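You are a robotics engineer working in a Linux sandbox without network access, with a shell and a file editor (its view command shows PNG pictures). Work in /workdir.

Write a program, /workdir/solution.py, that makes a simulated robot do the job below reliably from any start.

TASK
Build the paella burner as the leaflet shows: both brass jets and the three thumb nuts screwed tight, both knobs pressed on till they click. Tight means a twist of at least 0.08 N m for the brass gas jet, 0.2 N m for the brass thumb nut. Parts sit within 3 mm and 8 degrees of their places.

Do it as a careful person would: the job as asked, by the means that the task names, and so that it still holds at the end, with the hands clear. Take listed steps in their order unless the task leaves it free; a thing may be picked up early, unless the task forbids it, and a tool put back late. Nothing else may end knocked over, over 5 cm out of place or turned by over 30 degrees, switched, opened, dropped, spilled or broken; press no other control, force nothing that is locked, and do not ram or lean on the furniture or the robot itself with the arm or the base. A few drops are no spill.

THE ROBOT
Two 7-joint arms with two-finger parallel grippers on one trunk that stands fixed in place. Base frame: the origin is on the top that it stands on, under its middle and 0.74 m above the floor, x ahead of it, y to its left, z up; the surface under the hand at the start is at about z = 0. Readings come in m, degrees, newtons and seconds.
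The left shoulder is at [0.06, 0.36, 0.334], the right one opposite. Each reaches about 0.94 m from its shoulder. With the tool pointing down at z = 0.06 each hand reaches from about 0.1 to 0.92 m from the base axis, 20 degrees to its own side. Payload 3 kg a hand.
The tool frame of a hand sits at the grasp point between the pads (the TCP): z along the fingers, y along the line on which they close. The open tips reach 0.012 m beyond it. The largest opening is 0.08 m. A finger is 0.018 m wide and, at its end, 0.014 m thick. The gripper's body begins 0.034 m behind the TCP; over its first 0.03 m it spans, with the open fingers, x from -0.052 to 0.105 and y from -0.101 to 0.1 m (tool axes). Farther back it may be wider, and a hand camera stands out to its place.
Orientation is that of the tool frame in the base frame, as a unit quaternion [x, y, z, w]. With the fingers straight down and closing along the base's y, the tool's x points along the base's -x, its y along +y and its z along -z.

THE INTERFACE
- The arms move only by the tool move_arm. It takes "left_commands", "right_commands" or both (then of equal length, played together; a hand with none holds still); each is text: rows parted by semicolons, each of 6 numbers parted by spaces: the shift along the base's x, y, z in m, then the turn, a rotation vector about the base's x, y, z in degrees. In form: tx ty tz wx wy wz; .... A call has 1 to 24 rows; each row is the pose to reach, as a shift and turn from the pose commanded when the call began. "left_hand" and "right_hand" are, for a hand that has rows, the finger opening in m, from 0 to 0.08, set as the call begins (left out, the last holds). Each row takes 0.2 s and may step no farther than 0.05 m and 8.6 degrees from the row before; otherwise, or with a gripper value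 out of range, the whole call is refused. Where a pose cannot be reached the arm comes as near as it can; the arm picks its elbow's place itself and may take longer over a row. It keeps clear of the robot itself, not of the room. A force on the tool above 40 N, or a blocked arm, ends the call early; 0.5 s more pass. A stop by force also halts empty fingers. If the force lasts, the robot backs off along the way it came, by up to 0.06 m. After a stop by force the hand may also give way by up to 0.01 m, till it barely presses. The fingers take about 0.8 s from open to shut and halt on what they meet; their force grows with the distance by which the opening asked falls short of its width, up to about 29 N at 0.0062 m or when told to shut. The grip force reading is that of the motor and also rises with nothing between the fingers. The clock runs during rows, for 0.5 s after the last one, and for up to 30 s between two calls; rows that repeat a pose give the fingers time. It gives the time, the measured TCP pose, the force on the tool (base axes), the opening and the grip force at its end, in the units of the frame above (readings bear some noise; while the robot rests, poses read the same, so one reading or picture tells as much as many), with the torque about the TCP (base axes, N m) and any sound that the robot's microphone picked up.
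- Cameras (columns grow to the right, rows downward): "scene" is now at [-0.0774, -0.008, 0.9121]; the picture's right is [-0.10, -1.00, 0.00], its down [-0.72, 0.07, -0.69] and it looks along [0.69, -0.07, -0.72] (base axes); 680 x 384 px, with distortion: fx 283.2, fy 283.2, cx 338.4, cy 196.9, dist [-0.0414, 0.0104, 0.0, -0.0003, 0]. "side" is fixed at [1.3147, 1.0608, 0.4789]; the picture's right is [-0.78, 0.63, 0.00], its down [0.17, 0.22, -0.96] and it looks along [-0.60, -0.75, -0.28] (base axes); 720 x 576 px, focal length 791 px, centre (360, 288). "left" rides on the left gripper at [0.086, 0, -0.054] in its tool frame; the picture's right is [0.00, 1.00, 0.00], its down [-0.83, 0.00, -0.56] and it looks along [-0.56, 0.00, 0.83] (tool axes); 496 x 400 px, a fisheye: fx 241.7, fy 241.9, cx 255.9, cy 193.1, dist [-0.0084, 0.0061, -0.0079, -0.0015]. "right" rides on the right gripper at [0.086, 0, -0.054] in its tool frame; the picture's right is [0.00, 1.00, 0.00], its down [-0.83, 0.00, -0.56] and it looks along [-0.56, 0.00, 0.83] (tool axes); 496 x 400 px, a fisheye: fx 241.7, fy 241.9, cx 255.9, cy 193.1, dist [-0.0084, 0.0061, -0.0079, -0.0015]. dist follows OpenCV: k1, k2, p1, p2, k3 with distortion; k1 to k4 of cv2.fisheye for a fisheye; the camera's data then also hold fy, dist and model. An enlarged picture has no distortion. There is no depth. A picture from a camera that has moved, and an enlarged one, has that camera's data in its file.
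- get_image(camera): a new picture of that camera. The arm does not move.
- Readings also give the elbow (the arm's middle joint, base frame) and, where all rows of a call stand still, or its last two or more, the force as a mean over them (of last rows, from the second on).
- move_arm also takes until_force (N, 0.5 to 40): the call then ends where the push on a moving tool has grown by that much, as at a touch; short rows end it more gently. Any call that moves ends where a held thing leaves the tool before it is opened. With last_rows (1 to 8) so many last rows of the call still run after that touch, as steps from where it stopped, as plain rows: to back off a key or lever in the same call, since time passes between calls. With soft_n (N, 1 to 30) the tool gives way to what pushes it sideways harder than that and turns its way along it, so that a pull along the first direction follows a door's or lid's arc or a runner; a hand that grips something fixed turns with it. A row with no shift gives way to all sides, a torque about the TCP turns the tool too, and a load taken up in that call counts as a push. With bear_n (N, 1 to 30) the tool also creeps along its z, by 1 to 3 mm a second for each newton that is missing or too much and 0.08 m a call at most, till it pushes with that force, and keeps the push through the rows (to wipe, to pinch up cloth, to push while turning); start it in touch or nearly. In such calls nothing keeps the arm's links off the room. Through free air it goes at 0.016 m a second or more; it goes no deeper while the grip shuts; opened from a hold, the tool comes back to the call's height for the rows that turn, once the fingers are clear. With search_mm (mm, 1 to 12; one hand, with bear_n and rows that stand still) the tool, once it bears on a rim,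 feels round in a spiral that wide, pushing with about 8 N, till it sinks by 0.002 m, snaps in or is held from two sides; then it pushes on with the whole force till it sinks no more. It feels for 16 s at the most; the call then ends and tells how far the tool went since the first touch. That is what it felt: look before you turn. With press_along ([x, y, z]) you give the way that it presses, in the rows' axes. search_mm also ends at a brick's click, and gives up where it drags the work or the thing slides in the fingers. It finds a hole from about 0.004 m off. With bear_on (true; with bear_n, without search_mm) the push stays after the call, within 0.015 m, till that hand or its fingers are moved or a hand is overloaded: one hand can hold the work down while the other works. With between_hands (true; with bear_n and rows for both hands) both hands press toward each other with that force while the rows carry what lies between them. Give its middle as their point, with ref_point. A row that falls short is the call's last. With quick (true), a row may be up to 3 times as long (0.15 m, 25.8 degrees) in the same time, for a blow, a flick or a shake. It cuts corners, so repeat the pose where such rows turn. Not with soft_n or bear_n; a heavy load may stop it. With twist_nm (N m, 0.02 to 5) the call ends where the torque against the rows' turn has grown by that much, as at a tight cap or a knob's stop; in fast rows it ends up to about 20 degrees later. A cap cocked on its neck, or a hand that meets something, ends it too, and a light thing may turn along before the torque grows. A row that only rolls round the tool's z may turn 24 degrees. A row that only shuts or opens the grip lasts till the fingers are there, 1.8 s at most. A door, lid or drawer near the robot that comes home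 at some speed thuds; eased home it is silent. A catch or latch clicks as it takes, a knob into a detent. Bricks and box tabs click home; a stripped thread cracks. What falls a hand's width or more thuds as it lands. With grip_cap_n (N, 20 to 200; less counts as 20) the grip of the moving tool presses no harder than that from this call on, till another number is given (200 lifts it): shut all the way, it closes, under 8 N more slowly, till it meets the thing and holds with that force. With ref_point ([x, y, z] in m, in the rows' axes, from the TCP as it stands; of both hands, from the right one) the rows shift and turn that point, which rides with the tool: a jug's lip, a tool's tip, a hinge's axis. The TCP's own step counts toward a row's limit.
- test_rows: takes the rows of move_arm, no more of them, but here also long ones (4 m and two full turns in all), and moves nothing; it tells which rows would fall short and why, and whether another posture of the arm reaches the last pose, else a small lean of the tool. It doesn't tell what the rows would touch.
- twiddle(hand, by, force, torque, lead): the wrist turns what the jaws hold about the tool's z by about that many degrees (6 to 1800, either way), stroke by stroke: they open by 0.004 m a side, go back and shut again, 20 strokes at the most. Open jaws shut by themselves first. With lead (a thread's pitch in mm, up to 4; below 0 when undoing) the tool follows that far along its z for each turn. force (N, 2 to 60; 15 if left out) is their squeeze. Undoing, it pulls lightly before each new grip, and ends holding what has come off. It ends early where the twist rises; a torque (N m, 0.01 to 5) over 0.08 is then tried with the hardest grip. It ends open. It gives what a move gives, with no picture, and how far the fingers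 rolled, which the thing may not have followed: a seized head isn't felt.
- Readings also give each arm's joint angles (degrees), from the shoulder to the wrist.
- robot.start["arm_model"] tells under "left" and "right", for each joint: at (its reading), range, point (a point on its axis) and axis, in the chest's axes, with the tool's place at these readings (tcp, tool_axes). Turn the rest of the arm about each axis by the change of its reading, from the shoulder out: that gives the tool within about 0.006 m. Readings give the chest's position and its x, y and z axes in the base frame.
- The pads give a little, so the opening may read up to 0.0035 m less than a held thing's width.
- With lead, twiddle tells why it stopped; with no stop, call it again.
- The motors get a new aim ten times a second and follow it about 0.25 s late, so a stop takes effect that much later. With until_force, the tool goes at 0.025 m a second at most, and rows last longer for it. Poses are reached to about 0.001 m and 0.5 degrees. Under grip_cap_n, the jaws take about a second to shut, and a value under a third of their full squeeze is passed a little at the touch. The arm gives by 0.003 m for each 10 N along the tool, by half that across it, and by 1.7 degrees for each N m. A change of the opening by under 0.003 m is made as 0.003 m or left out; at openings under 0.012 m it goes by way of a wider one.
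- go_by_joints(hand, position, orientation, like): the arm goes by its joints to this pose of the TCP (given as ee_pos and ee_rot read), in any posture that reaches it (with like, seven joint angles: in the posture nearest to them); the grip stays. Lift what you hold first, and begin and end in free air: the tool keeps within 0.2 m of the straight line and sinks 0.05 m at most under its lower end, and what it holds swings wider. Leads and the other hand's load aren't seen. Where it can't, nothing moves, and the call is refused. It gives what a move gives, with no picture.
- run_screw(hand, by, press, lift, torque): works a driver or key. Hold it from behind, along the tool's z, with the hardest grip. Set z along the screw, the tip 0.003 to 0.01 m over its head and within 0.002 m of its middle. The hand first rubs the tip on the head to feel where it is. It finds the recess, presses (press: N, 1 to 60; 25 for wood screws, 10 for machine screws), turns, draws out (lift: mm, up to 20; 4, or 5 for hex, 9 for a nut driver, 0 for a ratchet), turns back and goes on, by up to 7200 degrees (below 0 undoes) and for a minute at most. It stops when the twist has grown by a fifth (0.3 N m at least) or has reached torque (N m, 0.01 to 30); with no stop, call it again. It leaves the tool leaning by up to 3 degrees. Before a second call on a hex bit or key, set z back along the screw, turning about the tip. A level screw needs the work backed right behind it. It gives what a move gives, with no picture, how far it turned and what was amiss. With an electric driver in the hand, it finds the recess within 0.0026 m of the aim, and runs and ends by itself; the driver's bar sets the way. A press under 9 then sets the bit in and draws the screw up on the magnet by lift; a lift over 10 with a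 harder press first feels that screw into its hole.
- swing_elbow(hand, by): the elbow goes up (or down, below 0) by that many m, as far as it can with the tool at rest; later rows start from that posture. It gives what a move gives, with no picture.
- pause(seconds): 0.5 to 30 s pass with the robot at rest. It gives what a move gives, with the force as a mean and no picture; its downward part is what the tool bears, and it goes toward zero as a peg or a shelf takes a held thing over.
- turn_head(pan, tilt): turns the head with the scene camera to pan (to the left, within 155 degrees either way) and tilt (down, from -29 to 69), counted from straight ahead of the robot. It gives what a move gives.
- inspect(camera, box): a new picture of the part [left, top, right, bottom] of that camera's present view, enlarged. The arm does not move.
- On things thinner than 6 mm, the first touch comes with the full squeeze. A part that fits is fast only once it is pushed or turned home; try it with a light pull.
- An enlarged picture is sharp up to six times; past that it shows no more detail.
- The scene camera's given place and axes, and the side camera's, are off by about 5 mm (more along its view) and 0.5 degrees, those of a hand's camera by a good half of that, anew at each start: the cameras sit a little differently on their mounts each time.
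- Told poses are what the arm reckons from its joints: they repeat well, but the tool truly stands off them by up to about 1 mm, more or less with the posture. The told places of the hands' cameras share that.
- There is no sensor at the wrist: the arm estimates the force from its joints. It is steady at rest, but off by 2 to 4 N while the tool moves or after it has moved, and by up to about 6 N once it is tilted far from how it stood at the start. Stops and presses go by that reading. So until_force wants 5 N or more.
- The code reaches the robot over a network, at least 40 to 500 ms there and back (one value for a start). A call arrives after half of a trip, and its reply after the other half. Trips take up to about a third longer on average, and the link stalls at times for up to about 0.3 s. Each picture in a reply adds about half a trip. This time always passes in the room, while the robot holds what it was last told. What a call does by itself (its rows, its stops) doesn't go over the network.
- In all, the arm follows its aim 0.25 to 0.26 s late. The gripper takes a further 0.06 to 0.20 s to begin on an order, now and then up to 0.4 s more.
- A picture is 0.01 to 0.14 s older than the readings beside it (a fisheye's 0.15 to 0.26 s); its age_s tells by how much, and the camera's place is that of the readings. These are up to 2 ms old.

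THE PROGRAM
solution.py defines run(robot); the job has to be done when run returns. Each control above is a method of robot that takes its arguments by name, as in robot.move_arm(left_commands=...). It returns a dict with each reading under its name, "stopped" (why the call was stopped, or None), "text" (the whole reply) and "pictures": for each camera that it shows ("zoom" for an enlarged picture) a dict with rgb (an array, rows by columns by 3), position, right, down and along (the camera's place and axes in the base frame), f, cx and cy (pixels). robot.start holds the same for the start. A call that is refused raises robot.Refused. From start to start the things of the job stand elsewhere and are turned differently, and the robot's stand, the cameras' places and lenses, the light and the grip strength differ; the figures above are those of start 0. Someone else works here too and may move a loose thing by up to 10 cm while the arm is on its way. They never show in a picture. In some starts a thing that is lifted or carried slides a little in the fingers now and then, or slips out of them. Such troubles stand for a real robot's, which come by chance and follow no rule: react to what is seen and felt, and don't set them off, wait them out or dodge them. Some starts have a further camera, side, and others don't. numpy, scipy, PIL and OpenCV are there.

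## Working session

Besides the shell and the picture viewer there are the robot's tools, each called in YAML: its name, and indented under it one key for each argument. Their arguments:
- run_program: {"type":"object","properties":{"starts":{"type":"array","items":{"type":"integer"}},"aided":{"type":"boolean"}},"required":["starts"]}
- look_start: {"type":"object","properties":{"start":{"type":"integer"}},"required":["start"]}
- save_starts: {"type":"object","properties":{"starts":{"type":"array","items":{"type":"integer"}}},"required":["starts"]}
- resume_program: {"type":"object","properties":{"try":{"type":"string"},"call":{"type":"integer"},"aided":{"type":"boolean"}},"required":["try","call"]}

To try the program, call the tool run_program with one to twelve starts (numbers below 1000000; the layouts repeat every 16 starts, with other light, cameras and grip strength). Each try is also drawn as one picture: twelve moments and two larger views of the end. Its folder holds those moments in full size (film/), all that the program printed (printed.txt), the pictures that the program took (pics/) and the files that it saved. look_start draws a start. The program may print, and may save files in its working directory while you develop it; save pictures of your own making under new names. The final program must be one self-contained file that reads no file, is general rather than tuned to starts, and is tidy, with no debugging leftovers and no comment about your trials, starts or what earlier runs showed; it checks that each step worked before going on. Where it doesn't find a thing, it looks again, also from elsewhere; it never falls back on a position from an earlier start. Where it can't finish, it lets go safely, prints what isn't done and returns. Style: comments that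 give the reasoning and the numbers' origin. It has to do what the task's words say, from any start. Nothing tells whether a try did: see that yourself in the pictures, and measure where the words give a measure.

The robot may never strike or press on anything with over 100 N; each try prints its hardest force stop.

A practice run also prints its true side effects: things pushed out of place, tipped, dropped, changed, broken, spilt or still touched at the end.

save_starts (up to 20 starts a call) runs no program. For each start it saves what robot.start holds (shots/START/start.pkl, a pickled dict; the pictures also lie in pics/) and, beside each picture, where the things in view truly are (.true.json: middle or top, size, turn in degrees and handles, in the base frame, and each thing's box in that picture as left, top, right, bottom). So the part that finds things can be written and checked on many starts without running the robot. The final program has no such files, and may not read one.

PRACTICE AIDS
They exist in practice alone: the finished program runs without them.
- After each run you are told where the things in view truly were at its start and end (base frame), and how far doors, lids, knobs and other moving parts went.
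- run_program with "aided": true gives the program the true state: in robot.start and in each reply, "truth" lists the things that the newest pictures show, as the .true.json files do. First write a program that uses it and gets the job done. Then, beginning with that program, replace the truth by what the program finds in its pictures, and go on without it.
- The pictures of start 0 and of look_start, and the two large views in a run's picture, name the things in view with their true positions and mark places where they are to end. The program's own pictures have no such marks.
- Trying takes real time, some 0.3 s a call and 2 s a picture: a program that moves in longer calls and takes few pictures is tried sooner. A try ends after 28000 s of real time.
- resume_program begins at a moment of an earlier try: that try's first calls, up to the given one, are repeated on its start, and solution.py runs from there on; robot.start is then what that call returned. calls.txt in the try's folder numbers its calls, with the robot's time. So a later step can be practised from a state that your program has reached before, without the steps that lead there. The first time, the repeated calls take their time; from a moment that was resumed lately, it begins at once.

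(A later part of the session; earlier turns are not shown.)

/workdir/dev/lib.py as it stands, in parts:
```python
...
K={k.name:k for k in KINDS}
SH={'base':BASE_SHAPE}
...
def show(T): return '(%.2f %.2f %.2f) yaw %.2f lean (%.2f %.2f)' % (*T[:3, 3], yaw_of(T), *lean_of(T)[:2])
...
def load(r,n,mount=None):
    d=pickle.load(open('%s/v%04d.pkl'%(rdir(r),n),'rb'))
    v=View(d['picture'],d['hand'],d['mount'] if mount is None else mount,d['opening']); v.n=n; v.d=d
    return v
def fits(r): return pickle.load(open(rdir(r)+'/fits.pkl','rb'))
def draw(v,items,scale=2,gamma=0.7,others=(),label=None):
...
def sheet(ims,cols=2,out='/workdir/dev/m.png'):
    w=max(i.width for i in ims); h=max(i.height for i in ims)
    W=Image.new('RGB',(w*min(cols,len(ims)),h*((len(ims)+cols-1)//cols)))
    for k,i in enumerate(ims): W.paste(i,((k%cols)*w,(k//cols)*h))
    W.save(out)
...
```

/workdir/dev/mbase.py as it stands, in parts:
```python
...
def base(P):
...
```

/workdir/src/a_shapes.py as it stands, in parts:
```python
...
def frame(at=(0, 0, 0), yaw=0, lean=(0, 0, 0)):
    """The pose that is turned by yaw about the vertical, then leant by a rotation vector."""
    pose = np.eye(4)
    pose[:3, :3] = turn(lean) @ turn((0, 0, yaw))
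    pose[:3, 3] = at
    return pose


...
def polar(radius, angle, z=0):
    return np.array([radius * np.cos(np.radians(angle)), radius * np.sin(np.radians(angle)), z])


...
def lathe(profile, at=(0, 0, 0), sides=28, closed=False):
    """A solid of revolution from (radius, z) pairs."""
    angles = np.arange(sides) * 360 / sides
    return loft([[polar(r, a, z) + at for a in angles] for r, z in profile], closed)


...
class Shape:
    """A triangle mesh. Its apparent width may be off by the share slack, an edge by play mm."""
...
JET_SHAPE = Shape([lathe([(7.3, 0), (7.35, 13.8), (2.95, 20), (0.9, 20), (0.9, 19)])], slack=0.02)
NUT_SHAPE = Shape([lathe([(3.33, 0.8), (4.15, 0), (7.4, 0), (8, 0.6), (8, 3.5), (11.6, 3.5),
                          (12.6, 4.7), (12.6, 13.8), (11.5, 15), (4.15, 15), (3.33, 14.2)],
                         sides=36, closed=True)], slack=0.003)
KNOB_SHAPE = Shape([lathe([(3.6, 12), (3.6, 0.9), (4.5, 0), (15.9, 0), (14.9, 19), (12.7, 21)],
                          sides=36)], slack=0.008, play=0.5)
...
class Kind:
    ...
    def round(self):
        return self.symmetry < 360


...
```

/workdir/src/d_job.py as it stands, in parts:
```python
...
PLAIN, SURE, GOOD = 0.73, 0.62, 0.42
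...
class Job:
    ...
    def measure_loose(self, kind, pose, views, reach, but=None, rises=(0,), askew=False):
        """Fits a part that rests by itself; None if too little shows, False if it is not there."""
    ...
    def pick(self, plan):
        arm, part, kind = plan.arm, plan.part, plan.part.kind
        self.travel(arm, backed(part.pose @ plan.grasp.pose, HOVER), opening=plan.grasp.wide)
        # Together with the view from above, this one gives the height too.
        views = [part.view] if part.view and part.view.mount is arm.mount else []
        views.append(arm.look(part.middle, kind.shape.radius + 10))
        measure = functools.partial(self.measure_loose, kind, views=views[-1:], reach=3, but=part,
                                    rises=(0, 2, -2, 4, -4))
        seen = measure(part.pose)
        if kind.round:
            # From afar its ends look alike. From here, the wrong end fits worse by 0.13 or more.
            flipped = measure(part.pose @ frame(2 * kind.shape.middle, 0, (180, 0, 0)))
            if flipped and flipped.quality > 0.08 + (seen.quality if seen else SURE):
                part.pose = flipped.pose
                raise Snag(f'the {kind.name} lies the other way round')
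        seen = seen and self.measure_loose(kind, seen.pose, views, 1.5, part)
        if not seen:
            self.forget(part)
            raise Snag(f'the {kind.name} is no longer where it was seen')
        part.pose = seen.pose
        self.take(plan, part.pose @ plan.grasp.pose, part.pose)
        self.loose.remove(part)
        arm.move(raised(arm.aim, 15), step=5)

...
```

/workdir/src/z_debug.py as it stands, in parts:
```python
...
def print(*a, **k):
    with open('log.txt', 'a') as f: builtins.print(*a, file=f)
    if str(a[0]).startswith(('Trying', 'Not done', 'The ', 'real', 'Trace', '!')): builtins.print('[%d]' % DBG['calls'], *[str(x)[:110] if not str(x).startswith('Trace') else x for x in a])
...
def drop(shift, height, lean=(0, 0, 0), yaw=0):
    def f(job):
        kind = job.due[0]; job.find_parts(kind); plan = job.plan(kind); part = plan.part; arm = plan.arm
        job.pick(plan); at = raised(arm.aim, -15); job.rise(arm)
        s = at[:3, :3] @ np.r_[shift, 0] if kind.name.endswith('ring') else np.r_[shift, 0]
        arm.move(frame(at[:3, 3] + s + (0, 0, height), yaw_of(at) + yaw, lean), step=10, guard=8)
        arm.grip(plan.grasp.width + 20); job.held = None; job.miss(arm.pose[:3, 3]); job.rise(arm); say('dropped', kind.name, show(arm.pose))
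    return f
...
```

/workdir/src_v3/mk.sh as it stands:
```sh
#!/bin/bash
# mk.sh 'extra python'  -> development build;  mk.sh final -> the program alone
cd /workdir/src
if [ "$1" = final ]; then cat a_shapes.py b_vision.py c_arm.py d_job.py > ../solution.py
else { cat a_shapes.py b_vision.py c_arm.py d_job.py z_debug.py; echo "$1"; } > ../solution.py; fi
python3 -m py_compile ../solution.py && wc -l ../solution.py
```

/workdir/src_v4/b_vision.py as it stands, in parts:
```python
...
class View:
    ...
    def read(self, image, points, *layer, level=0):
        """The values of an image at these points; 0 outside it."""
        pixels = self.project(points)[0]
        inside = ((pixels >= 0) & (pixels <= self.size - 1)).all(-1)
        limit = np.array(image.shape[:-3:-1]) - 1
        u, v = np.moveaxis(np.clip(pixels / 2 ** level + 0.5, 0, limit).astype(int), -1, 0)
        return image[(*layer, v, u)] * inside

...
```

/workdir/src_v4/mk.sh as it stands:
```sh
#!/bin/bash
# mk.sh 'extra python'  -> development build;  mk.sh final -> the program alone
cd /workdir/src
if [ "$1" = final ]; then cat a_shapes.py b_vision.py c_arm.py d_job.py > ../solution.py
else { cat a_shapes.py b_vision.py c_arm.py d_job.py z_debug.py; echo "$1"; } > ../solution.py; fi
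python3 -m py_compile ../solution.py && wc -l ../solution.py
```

```bash
cd /workdir; cat > dev/x10.py <<'E'
exec(open('/workdir/dev/lib.py').read())
r='031_start5'; F=fits(r)
fs=[(i,f) for i,f in enumerate(F) if f['name']=='thumb nut' and 765 in f['views']]
i,f=fs[-1]; print(i,f['who'],show(f['pose']),f['q'])
kind=K['thumb nut']; v=load(r,765,f['mount']); others=[(SH[s],T) for s,T in f['others'] if s]
ims=[draw(v,[],2)]
top=[(11.6,3.5),(12.6,4.7),(12.6,13.8),(11.5,15),(4.15,15),(3.33,14.2)]
for under in ([(3.33,0),(8,0),(8,3.5)],[(3.33,0.8),(4.15,0),(8,0),(8,3.5)],[(3.33,0),(7.4,0),(8,0.6),(8,3.5)],[(3.33,0.8),(4.15,0),(7.4,0),(8,0.6),(8,3.5)]):
    sh=Shape([lathe(under+top,sides=36,closed=True)],slack=0.003)
    kind.shape=kind.rough=sh
    job=Job.__new__(Job); job.bodies=lambda but=None: others
    flip=frame(2*kind.shape.middle*(0,0,1),0,(180,0,0))
    q=[job.measure_loose(kind,f['pose']@e,[v],3,None,rises=(0,2,-2,4,-4)) for e in (np.eye(4),flip)]
    print(under,[(round(p.quality,2),show(p.pose)) if p else 0 for p in q])
    ims.append(draw(v,[(sh,q[0].pose)],2))
sheet(ims,3)
E
python3 dev/x10.py
```

```text
916 measure_loose/pick/fetch (454.70 -411.23 19.46) yaw 115.17 lean (-91.23 -152.60) 0.7837837837837838
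[(3.33, 0), (8, 0), (8, 3.5)] [(np.float64(0.83), '(454.70 -411.22 19.46) yaw 117.63 lean (-87.95 -154.54)'), (np.float64(0.72), '(454.42 -411.02 0.85) yaw 3.08 lean (0.34 0.84)')]
[(3.33, 0.8), (4.15, 0), (8, 0), (8, 3.5)] [(np.float64(0.87), '(454.28 -411.04 20.11) yaw 131.36 lean (-68.89 -164.09)'), (np.float64(0.72), '(454.43 -411.02 0.83) yaw 3.08 lean (0.34 0.84)')]
[(3.33, 0), (7.4, 0), (8, 0.6), (8, 3.5)] [(np.float64(0.72), '(454.86 -411.34 19.02) yaw 69.73 lean (-144.03 -106.19)'), (np.float64(0.71), '(454.44 -411.02 0.84) yaw 3.08 lean (0.34 0.83)')]
[(3.33, 0.8), (4.15, 0), (7.4, 0), (8, 0.6), (8, 3.5)] [(np.float64(0.71), '(453.75 -410.95 20.67) yaw 24.06 lean (-174.03 -41.99)'), (np.float64(0.72), '(454.44 -411.02 0.83) yaw 3.08 lean (0.35 0.82)')]
```

View /workdir/dev/m.png

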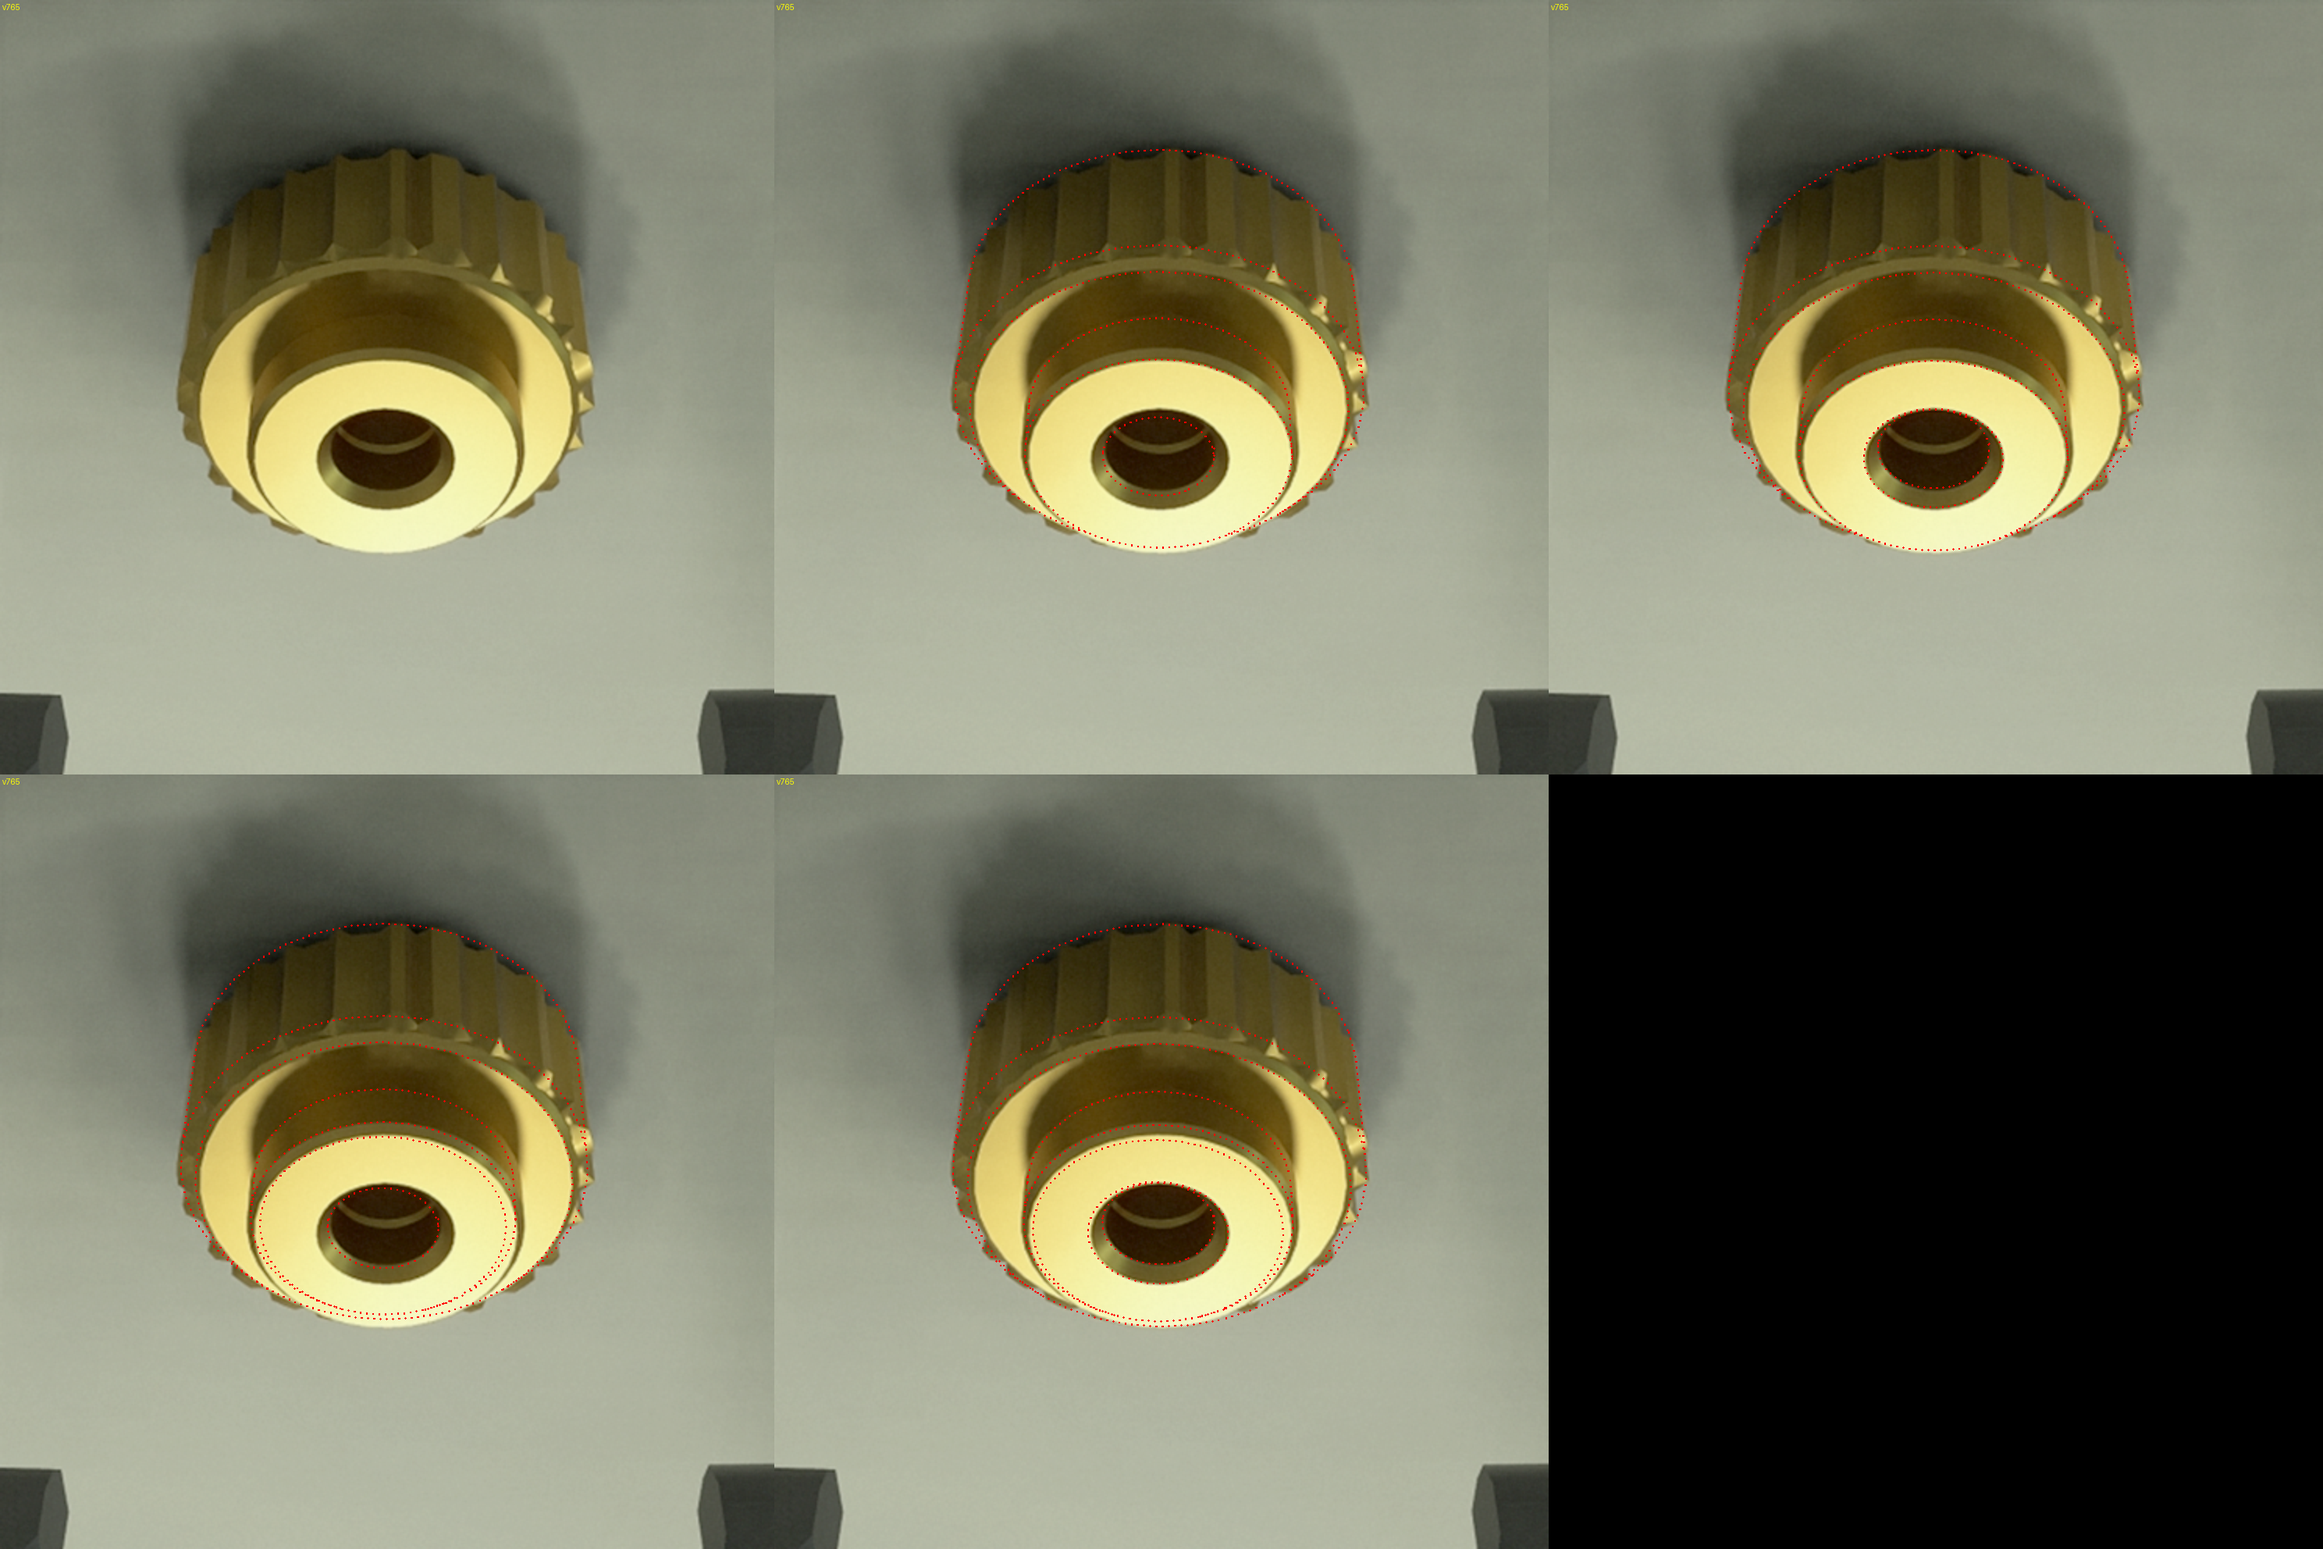

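```bash
cd /workdir; sed -i 's/^for under in .*/for under in ([(3.33,0.8),(4.15,0),(8,0),(8,3.5)],[(3.33,0.8),(4.15,0),(8,0),(8.5,0.5),(8.5,3.5)],[(3.33,0.8),(4.15,0),(7.9,0),(8.4,0.5),(8.4,3.5)]):/' dev/x10.py; python3 dev/x10.py
```

```text
916 measure_loose/pick/fetch (454.70 -411.23 19.46) yaw 115.17 lean (-91.23 -152.60) 0.7837837837837838
[(3.33, 0.8), (4.15, 0), (8, 0), (8, 3.5)] [(np.float64(0.87), '(454.28 -411.04 20.11) yaw 131.36 lean (-68.89 -164.09)'), (np.float64(0.72), '(454.43 -411.02 0.83) yaw 3.08 lean (0.34 0.84)')]
[(3.33, 0.8), (4.15, 0), (8, 0), (8.5, 0.5), (8.5, 3.5)] [(np.float64(0.91), '(454.72 -411.12 19.64) yaw 146.77 lean (-46.29 -171.89)'), (np.float64(0.71), '(454.43 -411.02 0.84) yaw 3.08 lean (0.33 0.82)')]
[(3.33, 0.8), (4.15, 0), (7.9, 0), (8.4, 0.5), (8.4, 3.5)] [(np.float64(0.92), '(454.42 -411.02 19.97) yaw 146.07 lean (-47.49 -172.14)'), (np.float64(0.71), '(454.44 -411.02 0.83) yaw 3.08 lean (0.34 0.82)')]
```

```bash
cd /workdir/src; python3 - <<'E'
s=open('a_shapes.py').read()
old=s[s.index("NUT_SHAPE = "):s.index("KNOB_SHAPE = ")]
new='''NUT_SHAPE = Shape([lathe([(3.33, 0.8), (4.15, 0), (8, 0), (8.5, 0.5), (8.5, 3.5), (11.6, 3.5),
                          (12.6, 4.7), (12.6, 13.8), (11.5, 15), (4.15, 15), (3.33, 14.2)],
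                         sides=36, closed=True)], slack=0.003)
'''
open('a_shapes.py','w').write(s.replace(old,new))
E
cd ..; time python3 dev/x6.py
```

```text
30_start18 air collar [261] up [0.96 0.96]
30_start18 air collar [282] up [0.94 0.94]
30_start19 air collar [254] up [0.97 0.96]
30_start19 air collar [275] up [0.96 0.96]
30_start20 air collar [252] up [0.92 0.92]
30_start20 air collar [273] up [0.93 0.93]
30_start21 air collar [253] up [0.87 0.87]
30_start21 air collar [275] up [0.91 0.91]
30_start22 air collar [240] up [0.93 0.93]
30_start22 air collar [261] up [0.94 0.94]
30_start23 air collar [247] up [0.96 0.96]
30_start23 air collar [268] up [0.98 0.98]
30_start24 air collar [251] up [0.91 0.91]
30_start24 air collar [272] up [0.95 0.95]
30_start25 air collar [240] up [0.93 0.92]
30_start25 air collar [262] up [0.93 0.94]
30_start26 air collar [253] up [0.95 0.95]
30_start26 air collar [275] up [0.97 0.97]
30_start27 air collar [252] up [0.95 0.95]
30_start27 air collar [273] up [0.97 0.97]
30_start28 air collar [246] up [0.99 0.99]
30_start28 air collar [267] up [0.96 0.96]
30_start29 air collar [259] up [0.93 0.93]
30_start29 air collar [280] up [0.94 0.94]
031_start2 air collar [299] up [0.94 0.93]
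031_start2 air collar [299] up [0.94 0.94]
031_start2 air collar [336] up [0.94 0.94]
031_start2 air collar [360] down [0.93 0.93]
031_start4 air collar [288] up [0.96 0.96]
031_start4 air collar [324] up [0.93 0.94]
031_start4 air collar [348] down [0.97 0.98]
031_start4 air collar [366] down [0.97 0.97]
031_start5 air collar [306] up [0.95 0.95]
031_start5 air collar [371] up [0.94 0.94]
031_start5 air collar [395] side [0.87 0.87]
031_start5 thumb nut [765] down [0.91 0.71]
031_start5 knob [985] down [0.6  0.86]
031_start5 knob [1033] down [0.67 0.9 ]
031_start5 knob [1080] down [0.62 0.89]
031_start6 air collar [291] up [0.95 0.95]
031_start6 air collar [356] up [0.94 0.94]
031_start6 air collar [414] side [0.89 0.89]
('air collar', 'up') 33 [0.87 0.94 0.99] [0.87 0.94 0.99] [-0.01 -0.    0.  ]
('thumb nut', 'up') 42 [0.8  0.83 0.87] [0.   0.46 0.49] [0.33 0.35 0.37]
('knob', 'up') 30 [0.74 0.82 0.89] [0.   0.48 0.62] [0.24 0.28 0.31]
('air collar', 'down') 3 [0.93 0.97 0.97] [0.93 0.97 0.98] [-0.01 -0.   -0.  ]
('air collar', 'side') 2 [0.87 0.88 0.89] [0.87 0.88 0.89] [0. 0. 0.]
('thumb nut', 'down') 1 [0.91 0.91 0.91] [0.71 0.71 0.71] [0.2 0.2 0.2]
('knob', 'down') 3 [0.6  0.62 0.67] [0.86 0.89 0.91] [-0.27 -0.27 -0.27]
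real	0m41.856s
user	0m41.791s
sys	0m0.218s
```

```bash
cd /workdir/src; python3 - <<'E'
s=open('d_job.py').read()
s=s.replace("From here, the wrong end fits worse by 0.13 or more.","From here, the wrong end fits worse by about 0.2.")
s=s.replace("flipped.quality > 0.08 + (seen.quality if seen else SURE)","flipped.quality > 0.1 + (seen.quality if seen else SURE)")
open('d_job.py','w').write(s)
E
cat > sab1.txt <<'E'
def SABOTAGE(job):
    r = np.random.default_rng(int(job.base[0, 3]) + 1000 * int(abs(job.base[1, 3])))
    a = r.uniform(0, 360)
    return {'small ring': drop(polar(r.uniform(15, 45), a)[:2], r.uniform(25, 60)), 'thumb nut': int(r.integers(1, 3)), 'knob': int(r.integers(1, 3))}
E
./mk.sh "$(cat sab1.txt)"
```

```text
1744 ../solution.py
```

run_program:
  starts: [2,4,5,6,8,9]
  aided: true

```text
start 2: the program ran to its end; ended at 1667 s after 849 calls; force stops 0; side effects: none; picture: runs/032_start2/film.png
truly, at the start (base frame, m): paella burner base middle [0.561, 0.027, 0.045], turned 90.0 degrees; air collar middle [0.657, -0.26, 0.022], turned 90.0 degrees; small burner ring middle [0.506, -0.286, 0.019], turned -30.0 degrees; air collar middle [0.657, -0.195, 0.022], turned 90.0 degrees; large burner ring middle [0.506, -0.284, 0.019], turned 30.0 degrees; iron pan rest middle [0.597, 0.276, 0.022], turned 90.0 degrees; wind guard middle [0.539, 0.297, 0.039], turned 90.0 degrees; iron pan rest middle [0.597, 0.398, 0.022], turned 90.0 degrees; wind guard middle [0.484, 0.297, 0.039], turned 90.0 degrees; iron pan rest middle [0.657, 0.276, 0.022], turned 90.0 degrees; wind guard middle [0.429, 0.297, 0.039], turned 90.0 degrees; brass gas jet middle [0.657, -0.375, 0.014], turned 90.0 degrees; red gas knob middle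 [0.657, 0.365, 0.015], turned 90.0 degrees; brass gas jet middle [0.657, -0.32, 0.014], turned 90.0 degrees; red gas knob middle [0.657, 0.427, 0.015], turned 90.0 degrees; brass thumb nut middle [0.543, 0.427, 0.012], turned 90.0 degrees
truly, at the end (base frame, m): paella burner base middle [0.56, 0.026, 0.045], turned 90.0 degrees; air collar middle [0.609, 0.07, 0.028], turned 179.0 degrees; small burner ring middle [0.536, 0.025, 0.05], turned -30.0 degrees; air collar middle [0.568, 0.006, 0.028], turned 90.0 degrees; large burner ring middle [0.536, 0.027, 0.05], turned 30.0 degrees; iron pan rest middle [0.44, 0.025, 0.083], turned -180.0 degrees; wind guard middle [0.655, 0.026, 0.045], turned -90.0 degrees; iron pan rest middle [0.579, 0.107, 0.083], turned 60.0 degrees; wind guard middle [0.472, 0.131, 0.045], turned 30.0 degrees; iron pan rest middle [0.58, -0.055, 0.083], turned -60.0 degrees; wind guard middle [0.473, -0.079, 0.045], turned 150.0 degrees; brass gas jet middle [0.568, 0.006, 0.027], turned 79.0 degrees; red gas knob middle [0.707, -0.008, 0.047], turned 60.0 degrees; brass gas jet middle [0.609, 0.07, 0.027], turned 161.0 degrees; red gas knob middle [0.707, 0.062, 0.047], turned -35.0 degrees; brass thumb nut middle [0.594, 0.132, 0.085], turned -90.0 degrees
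[295] ! sabotage small ring drop
[438] ! sabotage thumb nut 1
[438] ! no sabotage plan
[736] ! sabotage knob 1
[849] The burner is built.
[849] real time 2282 cpu 90 views 145 t 1666

start 4: the program ran to its end; ended at 1724 s after 862 calls; force stops 0; side effects: none; picture: runs/032_start4/film.png
truly, at the start (base frame, m): paella burner base middle [0.535, -0.07, 0.045], turned 90.0 degrees; air collar middle [0.657, -0.36, 0.022], turned 90.0 degrees; small burner ring middle [0.506, -0.386, 0.019], turned -30.0 degrees; air collar middle [0.657, -0.295, 0.022], turned 90.0 degrees; large burner ring middle [0.506, -0.384, 0.019], turned 30.0 degrees; iron pan rest middle [0.573, 0.182, 0.022], turned 91.0 degrees; wind guard middle [0.514, 0.202, 0.039], turned 91.0 degrees; iron pan rest middle [0.571, 0.304, 0.022], turned 91.0 degrees; wind guard middle [0.459, 0.201, 0.039], turned 91.0 degrees; iron pan rest middle [0.633, 0.182, 0.022], turned 91.0 degrees; wind guard middle [0.404, 0.201, 0.039], turned 91.0 degrees; brass gas jet middle [0.657, -0.475, 0.014], turned 90.0 degrees; red gas knob middle [0.632, 0.271, 0.015], turned 91.0 degrees; brass gas jet middle [0.657, -0.42, 0.014], turned 90.0 degrees; red gas knob middle [0.631, 0.333, 0.015], turned 91.0 degrees; brass thumb nut middle [0.517, 0.332, 0.012], turned 91.0 degrees
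truly, at the end (base frame, m): paella burner base middle [0.534, -0.07, 0.045], turned 90.0 degrees; air collar middle [0.542, -0.09, 0.028], turned 180.0 degrees; small burner ring middle [0.51, -0.071, 0.05], turned -30.0 degrees; air collar middle [0.584, -0.026, 0.028], turned 180.0 degrees; large burner ring middle [0.51, -0.068, 0.05], turned 29.0 degrees; iron pan rest middle [0.415, -0.069, 0.083], turned 180.0 degrees; wind guard middle [0.629, -0.071, 0.045], turned -90.0 degrees; iron pan rest middle [0.554, 0.01, 0.083], turned 60.0 degrees; wind guard middle [0.446, -0.174, 0.045], turned 150.0 degrees; iron pan rest middle [0.553, -0.151, 0.083], turned -60.0 degrees; wind guard middle [0.447, 0.035, 0.045], turned 30.0 degrees; brass gas jet middle [0.542, -0.09, 0.027], turned 80.0 degrees; red gas knob middle [0.681, -0.106, 0.047], turned 61.0 degrees; brass gas jet middle [0.584, -0.026, 0.027], turned -122.0 degrees; red gas knob middle [0.681, -0.036, 0.047], turned 0.0 degrees; brass thumb nut middle [0.569, 0.035, 0.085], turned 122.0 degrees
[278] ! sabotage small ring drop
[287] Trying again: the right hand was stopped: stopped in row 4 (right hand): the held thing left the tool; the com
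[420] Trying again: the pan rest is no longer where it was seen.
[445] ! sabotage thumb nut 1
[445] ! no sabotage plan
[747] ! sabotage knob 1
[862] The burner is built.
[862] real time 2302 cpu 112 views 149 t 1723

start 5: the program ran to its end; ended at 1721 s after 902 calls; force stops 0; side effects: none; picture: runs/032_start5/film.png
truly, at the start (base frame, m): paella burner base middle [0.542, -0.075, 0.045], turned 93.0 degrees; air collar middle [0.657, -0.36, 0.022], turned 90.0 degrees; small burner ring middle [0.506, -0.386, 0.019], turned -30.0 degrees; air collar middle [0.657, -0.295, 0.022], turned 90.0 degrees; large burner ring middle [0.506, -0.384, 0.019], turned 30.0 degrees; iron pan rest middle [0.59, 0.189, 0.022], turned 91.0 degrees; wind guard middle [0.532, 0.209, 0.039], turned 91.0 degrees; iron pan rest middle [0.588, 0.311, 0.022], turned 91.0 degrees; wind guard middle [0.477, 0.208, 0.039], turned 91.0 degrees; iron pan rest middle [0.65, 0.19, 0.022], turned 91.0 degrees; wind guard middle [0.422, 0.207, 0.039], turned 91.0 degrees; brass gas jet middle [0.657, -0.475, 0.014], turned 90.0 degrees; red gas knob middle [0.648, 0.279, 0.015], turned 91.0 degrees; brass gas jet middle [0.657, -0.42, 0.014], turned 90.0 degrees; red gas knob middle [0.647, 0.341, 0.015], turned 91.0 degrees; brass thumb nut middle [0.533, 0.339, 0.012], turned 91.0 degrees
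truly, at the end (base frame, m): paella burner base middle [0.542, -0.075, 0.045], turned 93.0 degrees; air collar middle [0.551, -0.095, 0.028], turned -180.0 degrees; small burner ring middle [0.519, -0.078, 0.05], turned -27.0 degrees; air collar middle [0.589, -0.029, 0.028], turned 180.0 degrees; large burner ring middle [0.518, -0.075, 0.05], turned 33.0 degrees; iron pan rest middle [0.422, -0.082, 0.083], turned -177.0 degrees; wind guard middle [0.636, -0.071, 0.045], turned -87.0 degrees; iron pan rest middle [0.558, 0.006, 0.083], turned 63.0 degrees; wind guard middle [0.46, -0.184, 0.045], turned 153.0 degrees; iron pan rest middle [0.566, -0.155, 0.083], turned -57.0 degrees; wind guard middle [0.45, 0.025, 0.045], turned 33.0 degrees; brass gas jet middle [0.551, -0.095, 0.027], turned 80.0 degrees; red gas knob middle [0.687, -0.033, 0.047], turned -20.0 degrees; brass gas jet middle [0.589, -0.029, 0.027], turned -120.0 degrees; red gas knob middle [0.691, -0.103, 0.047], turned 51.0 degrees; brass thumb nut middle [0.581, -0.179, 0.085], turned 178.0 degrees
[276] ! sabotage small ring drop
[435] ! sabotage thumb nut 2
[785] ! sabotage knob 2
[902] The burner is built.
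[902] real time 2294 cpu 102 views 152 t 1720

start 6: the program ran to its end; ended at 2018 s after 1008 calls; force stops 0; side effects: pb knob1 on the floor; picture: runs/032_start6/film.png
truly, at the start (base frame, m): paella burner base middle [0.54, -0.076, 0.045], turned 92.0 degrees; air collar middle [0.657, -0.36, 0.022], turned 90.0 degrees; small burner ring middle [0.506, -0.386, 0.019], turned -30.0 degrees; air collar middle [0.657, -0.295, 0.022], turned 90.0 degrees; large burner ring middle [0.506, -0.384, 0.019], turned 30.0 degrees; iron pan rest middle [0.606, 0.194, 0.022], turned 94.0 degrees; wind guard middle [0.547, 0.211, 0.039], turned 94.0 degrees; iron pan rest middle [0.598, 0.316, 0.022], turned 94.0 degrees; wind guard middle [0.492, 0.208, 0.039], turned 94.0 degrees; iron pan rest middle [0.666, 0.198, 0.022], turned 94.0 degrees; wind guard middle [0.437, 0.204, 0.039], turned 94.0 degrees; brass gas jet middle [0.657, -0.475, 0.014], turned 90.0 degrees; red gas knob middle [0.66, 0.287, 0.015], turned 94.0 degrees; brass gas jet middle [0.657, -0.42, 0.014], turned 90.0 degrees; red gas knob middle [0.656, 0.349, 0.015], turned 94.0 degrees; brass thumb nut middle [0.542, 0.341, 0.012], turned 94.0 degrees
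truly, at the end (base frame, m): paella burner base middle [0.54, -0.076, 0.045], turned 92.0 degrees; air collar middle [0.549, -0.096, 0.028], turned 180.0 degrees; small burner ring middle [0.516, -0.079, 0.05], turned -28.0 degrees; air collar middle [0.588, -0.031, 0.028], turned -180.0 degrees; large burner ring middle [0.516, -0.075, 0.05], turned 32.0 degrees; iron pan rest middle [0.42, -0.081, 0.083], turned -178.0 degrees; wind guard middle [0.634, -0.073, 0.045], turned -88.0 degrees; iron pan rest middle [0.557, 0.005, 0.083], turned 62.0 degrees; wind guard middle [0.456, -0.184, 0.045], turned 152.0 degrees; iron pan rest middle [0.562, -0.156, 0.083], turned -58.0 degrees; wind guard middle [0.449, 0.025, 0.045], turned 32.0 degrees; brass gas jet middle [0.548, -0.096, 0.027], turned 80.0 degrees; red gas knob middle [0.688, -0.106, 0.047], turned 64.0 degrees; brass gas jet middle [0.588, -0.031, 0.027], turned -174.0 degrees; red gas knob middle [1.419, -1.892, -0.729], turned -5.0 degrees; brass thumb nut middle [0.578, -0.181, 0.085], turned 172.0 degrees
[149] Trying again: the jet is no longer where it was seen.
[288] ! sabotage small ring drop
[432] ! sabotage thumb nut 2
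[782] ! sabotage knob 1
[806] Trying again: the right hand was stopped: stopped in row 5 (right hand): the held thing left the tool; the com
[911] Trying again: no knob was found.
[960] Trying again: no knob was found.
[1007] Trying again: no knob was found.
[1008] Not done: 1 x knob
[1008] real time 2570 cpu 163 views 214 t 2018

start 8: the program ran to its end; ended at 1689 s after 876 calls; force stops 0; side effects: none; picture: runs/032_start8/film.png
truly, at the start (base frame, m): paella burner base middle [0.559, -0.084, 0.045], turned 91.0 degrees; air collar middle [0.657, -0.36, 0.022], turned 90.0 degrees; small burner ring middle [0.506, -0.386, 0.019], turned -30.0 degrees; air collar middle [0.657, -0.295, 0.022], turned 90.0 degrees; large burner ring middle [0.506, -0.384, 0.019], turned 30.0 degrees; iron pan rest middle [0.581, 0.176, 0.022], turned 89.0 degrees; wind guard middle [0.523, 0.198, 0.039], turned 89.0 degrees; iron pan rest middle [0.583, 0.298, 0.022], turned 89.0 degrees; wind guard middle [0.468, 0.199, 0.039], turned 89.0 degrees; iron pan rest middle [0.641, 0.176, 0.022], turned 89.0 degrees; wind guard middle [0.413, 0.2, 0.039], turned 89.0 degrees; brass gas jet middle [0.657, -0.475, 0.014], turned 90.0 degrees; red gas knob middle [0.642, 0.265, 0.015], turned 89.0 degrees; brass gas jet middle [0.657, -0.42, 0.014], turned 90.0 degrees; red gas knob middle [0.643, 0.327, 0.015], turned 89.0 degrees; brass thumb nut middle [0.529, 0.328, 0.012], turned 89.0 degrees
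truly, at the end (base frame, m): paella burner base middle [0.559, -0.084, 0.045], turned 91.0 degrees; air collar middle [0.567, -0.104, 0.028], turned -180.0 degrees; small burner ring middle [0.535, -0.086, 0.05], turned -29.0 degrees; air collar middle [0.608, -0.039, 0.028], turned -180.0 degrees; large burner ring middle [0.535, -0.083, 0.05], turned 31.0 degrees; iron pan rest middle [0.439, -0.086, 0.083], turned -179.0 degrees; wind guard middle [0.653, -0.083, 0.045], turned -89.0 degrees; iron pan rest middle [0.577, -0.004, 0.083], turned 61.0 degrees; wind guard middle [0.473, -0.191, 0.045], turned 151.0 degrees; iron pan rest middle [0.58, -0.164, 0.083], turned -59.0 degrees; wind guard middle [0.469, 0.019, 0.045], turned 31.0 degrees; brass gas jet middle [0.567, -0.104, 0.027], turned 83.0 degrees; red gas knob middle [0.705, -0.047, 0.047], turned 80.0 degrees; brass gas jet middle [0.607, -0.04, 0.027], turned -120.0 degrees; red gas knob middle [0.706, -0.117, 0.047], turned -76.0 degrees; brass thumb nut middle [0.595, -0.189, 0.085], turned 177.0 degrees
[294] ! sabotage small ring drop
[436] ! sabotage thumb nut 2
[446] Trying again: the left hand was stopped: stopped in row 4 (left hand): the held thing left the tool; the comma
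[746] ! sabotage knob 1
[876] The burner is built.
[876] real time 2280 cpu 128 views 153 t 1689

start 9: the program ran to its end; ended at 1527 s after 893 calls; force stops 0; side effects: none; picture: runs/032_start9/film.png
truly, at the start (base frame, m): paella burner base middle [0.54, -0.076, 0.045], turned 91.0 degrees; air collar middle [0.657, -0.36, 0.022], turned 90.0 degrees; small burner ring middle [0.506, -0.386, 0.019], turned -30.0 degrees; air collar middle [0.657, -0.295, 0.022], turned 90.0 degrees; large burner ring middle [0.506, -0.384, 0.019], turned 30.0 degrees; iron pan rest middle [0.599, 0.205, 0.022], turned 96.0 degrees; wind guard middle [0.539, 0.22, 0.039], turned 96.0 degrees; iron pan rest middle [0.587, 0.327, 0.022], turned 96.0 degrees; wind guard middle [0.484, 0.215, 0.039], turned 96.0 degrees; iron pan rest middle [0.659, 0.211, 0.022], turned 96.0 degrees; wind guard middle [0.429, 0.21, 0.039], turned 96.0 degrees; brass gas jet middle [0.657, -0.475, 0.014], turned 90.0 degrees; red gas knob middle [0.65, 0.3, 0.015], turned 96.0 degrees; brass gas jet middle [0.657, -0.42, 0.014], turned 90.0 degrees; red gas knob middle [0.644, 0.362, 0.015], turned 96.0 degrees; brass thumb nut middle [0.53, 0.35, 0.012], turned 96.0 degrees
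truly, at the end (base frame, m): paella burner base middle [0.54, -0.076, 0.045], turned 91.0 degrees; air collar middle [0.549, -0.096, 0.028], turned -180.0 degrees; small burner ring middle [0.516, -0.077, 0.05], turned -29.0 degrees; air collar middle [0.589, -0.031, 0.028], turned -180.0 degrees; large burner ring middle [0.516, -0.075, 0.05], turned 31.0 degrees; iron pan rest middle [0.421, -0.079, 0.083], turned -179.0 degrees; wind guard middle [0.635, -0.075, 0.045], turned -89.0 degrees; iron pan rest middle [0.558, 0.005, 0.083], turned 61.0 degrees; wind guard middle [0.454, -0.183, 0.045], turned 151.0 degrees; iron pan rest middle [0.561, -0.156, 0.083], turned -59.0 degrees; wind guard middle [0.451, 0.027, 0.045], turned 31.0 degrees; brass gas jet middle [0.548, -0.096, 0.027], turned 80.0 degrees; red gas knob middle [0.688, -0.108, 0.047], turned 66.0 degrees; brass gas jet middle [0.589, -0.031, 0.027], turned -149.0 degrees; red gas knob middle [0.686, -0.038, 0.047], turned 2.0 degrees; brass thumb nut middle [0.576, -0.181, 0.085], turned -174.0 degrees
[146] Trying again: the jet is no longer where it was seen.
[285] ! sabotage small ring drop
[428] ! sabotage thumb nut 2
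[778] ! sabotage knob 1
[893] The burner is built.
[893] real time 2125 cpu 104 views 154 t 1527
```

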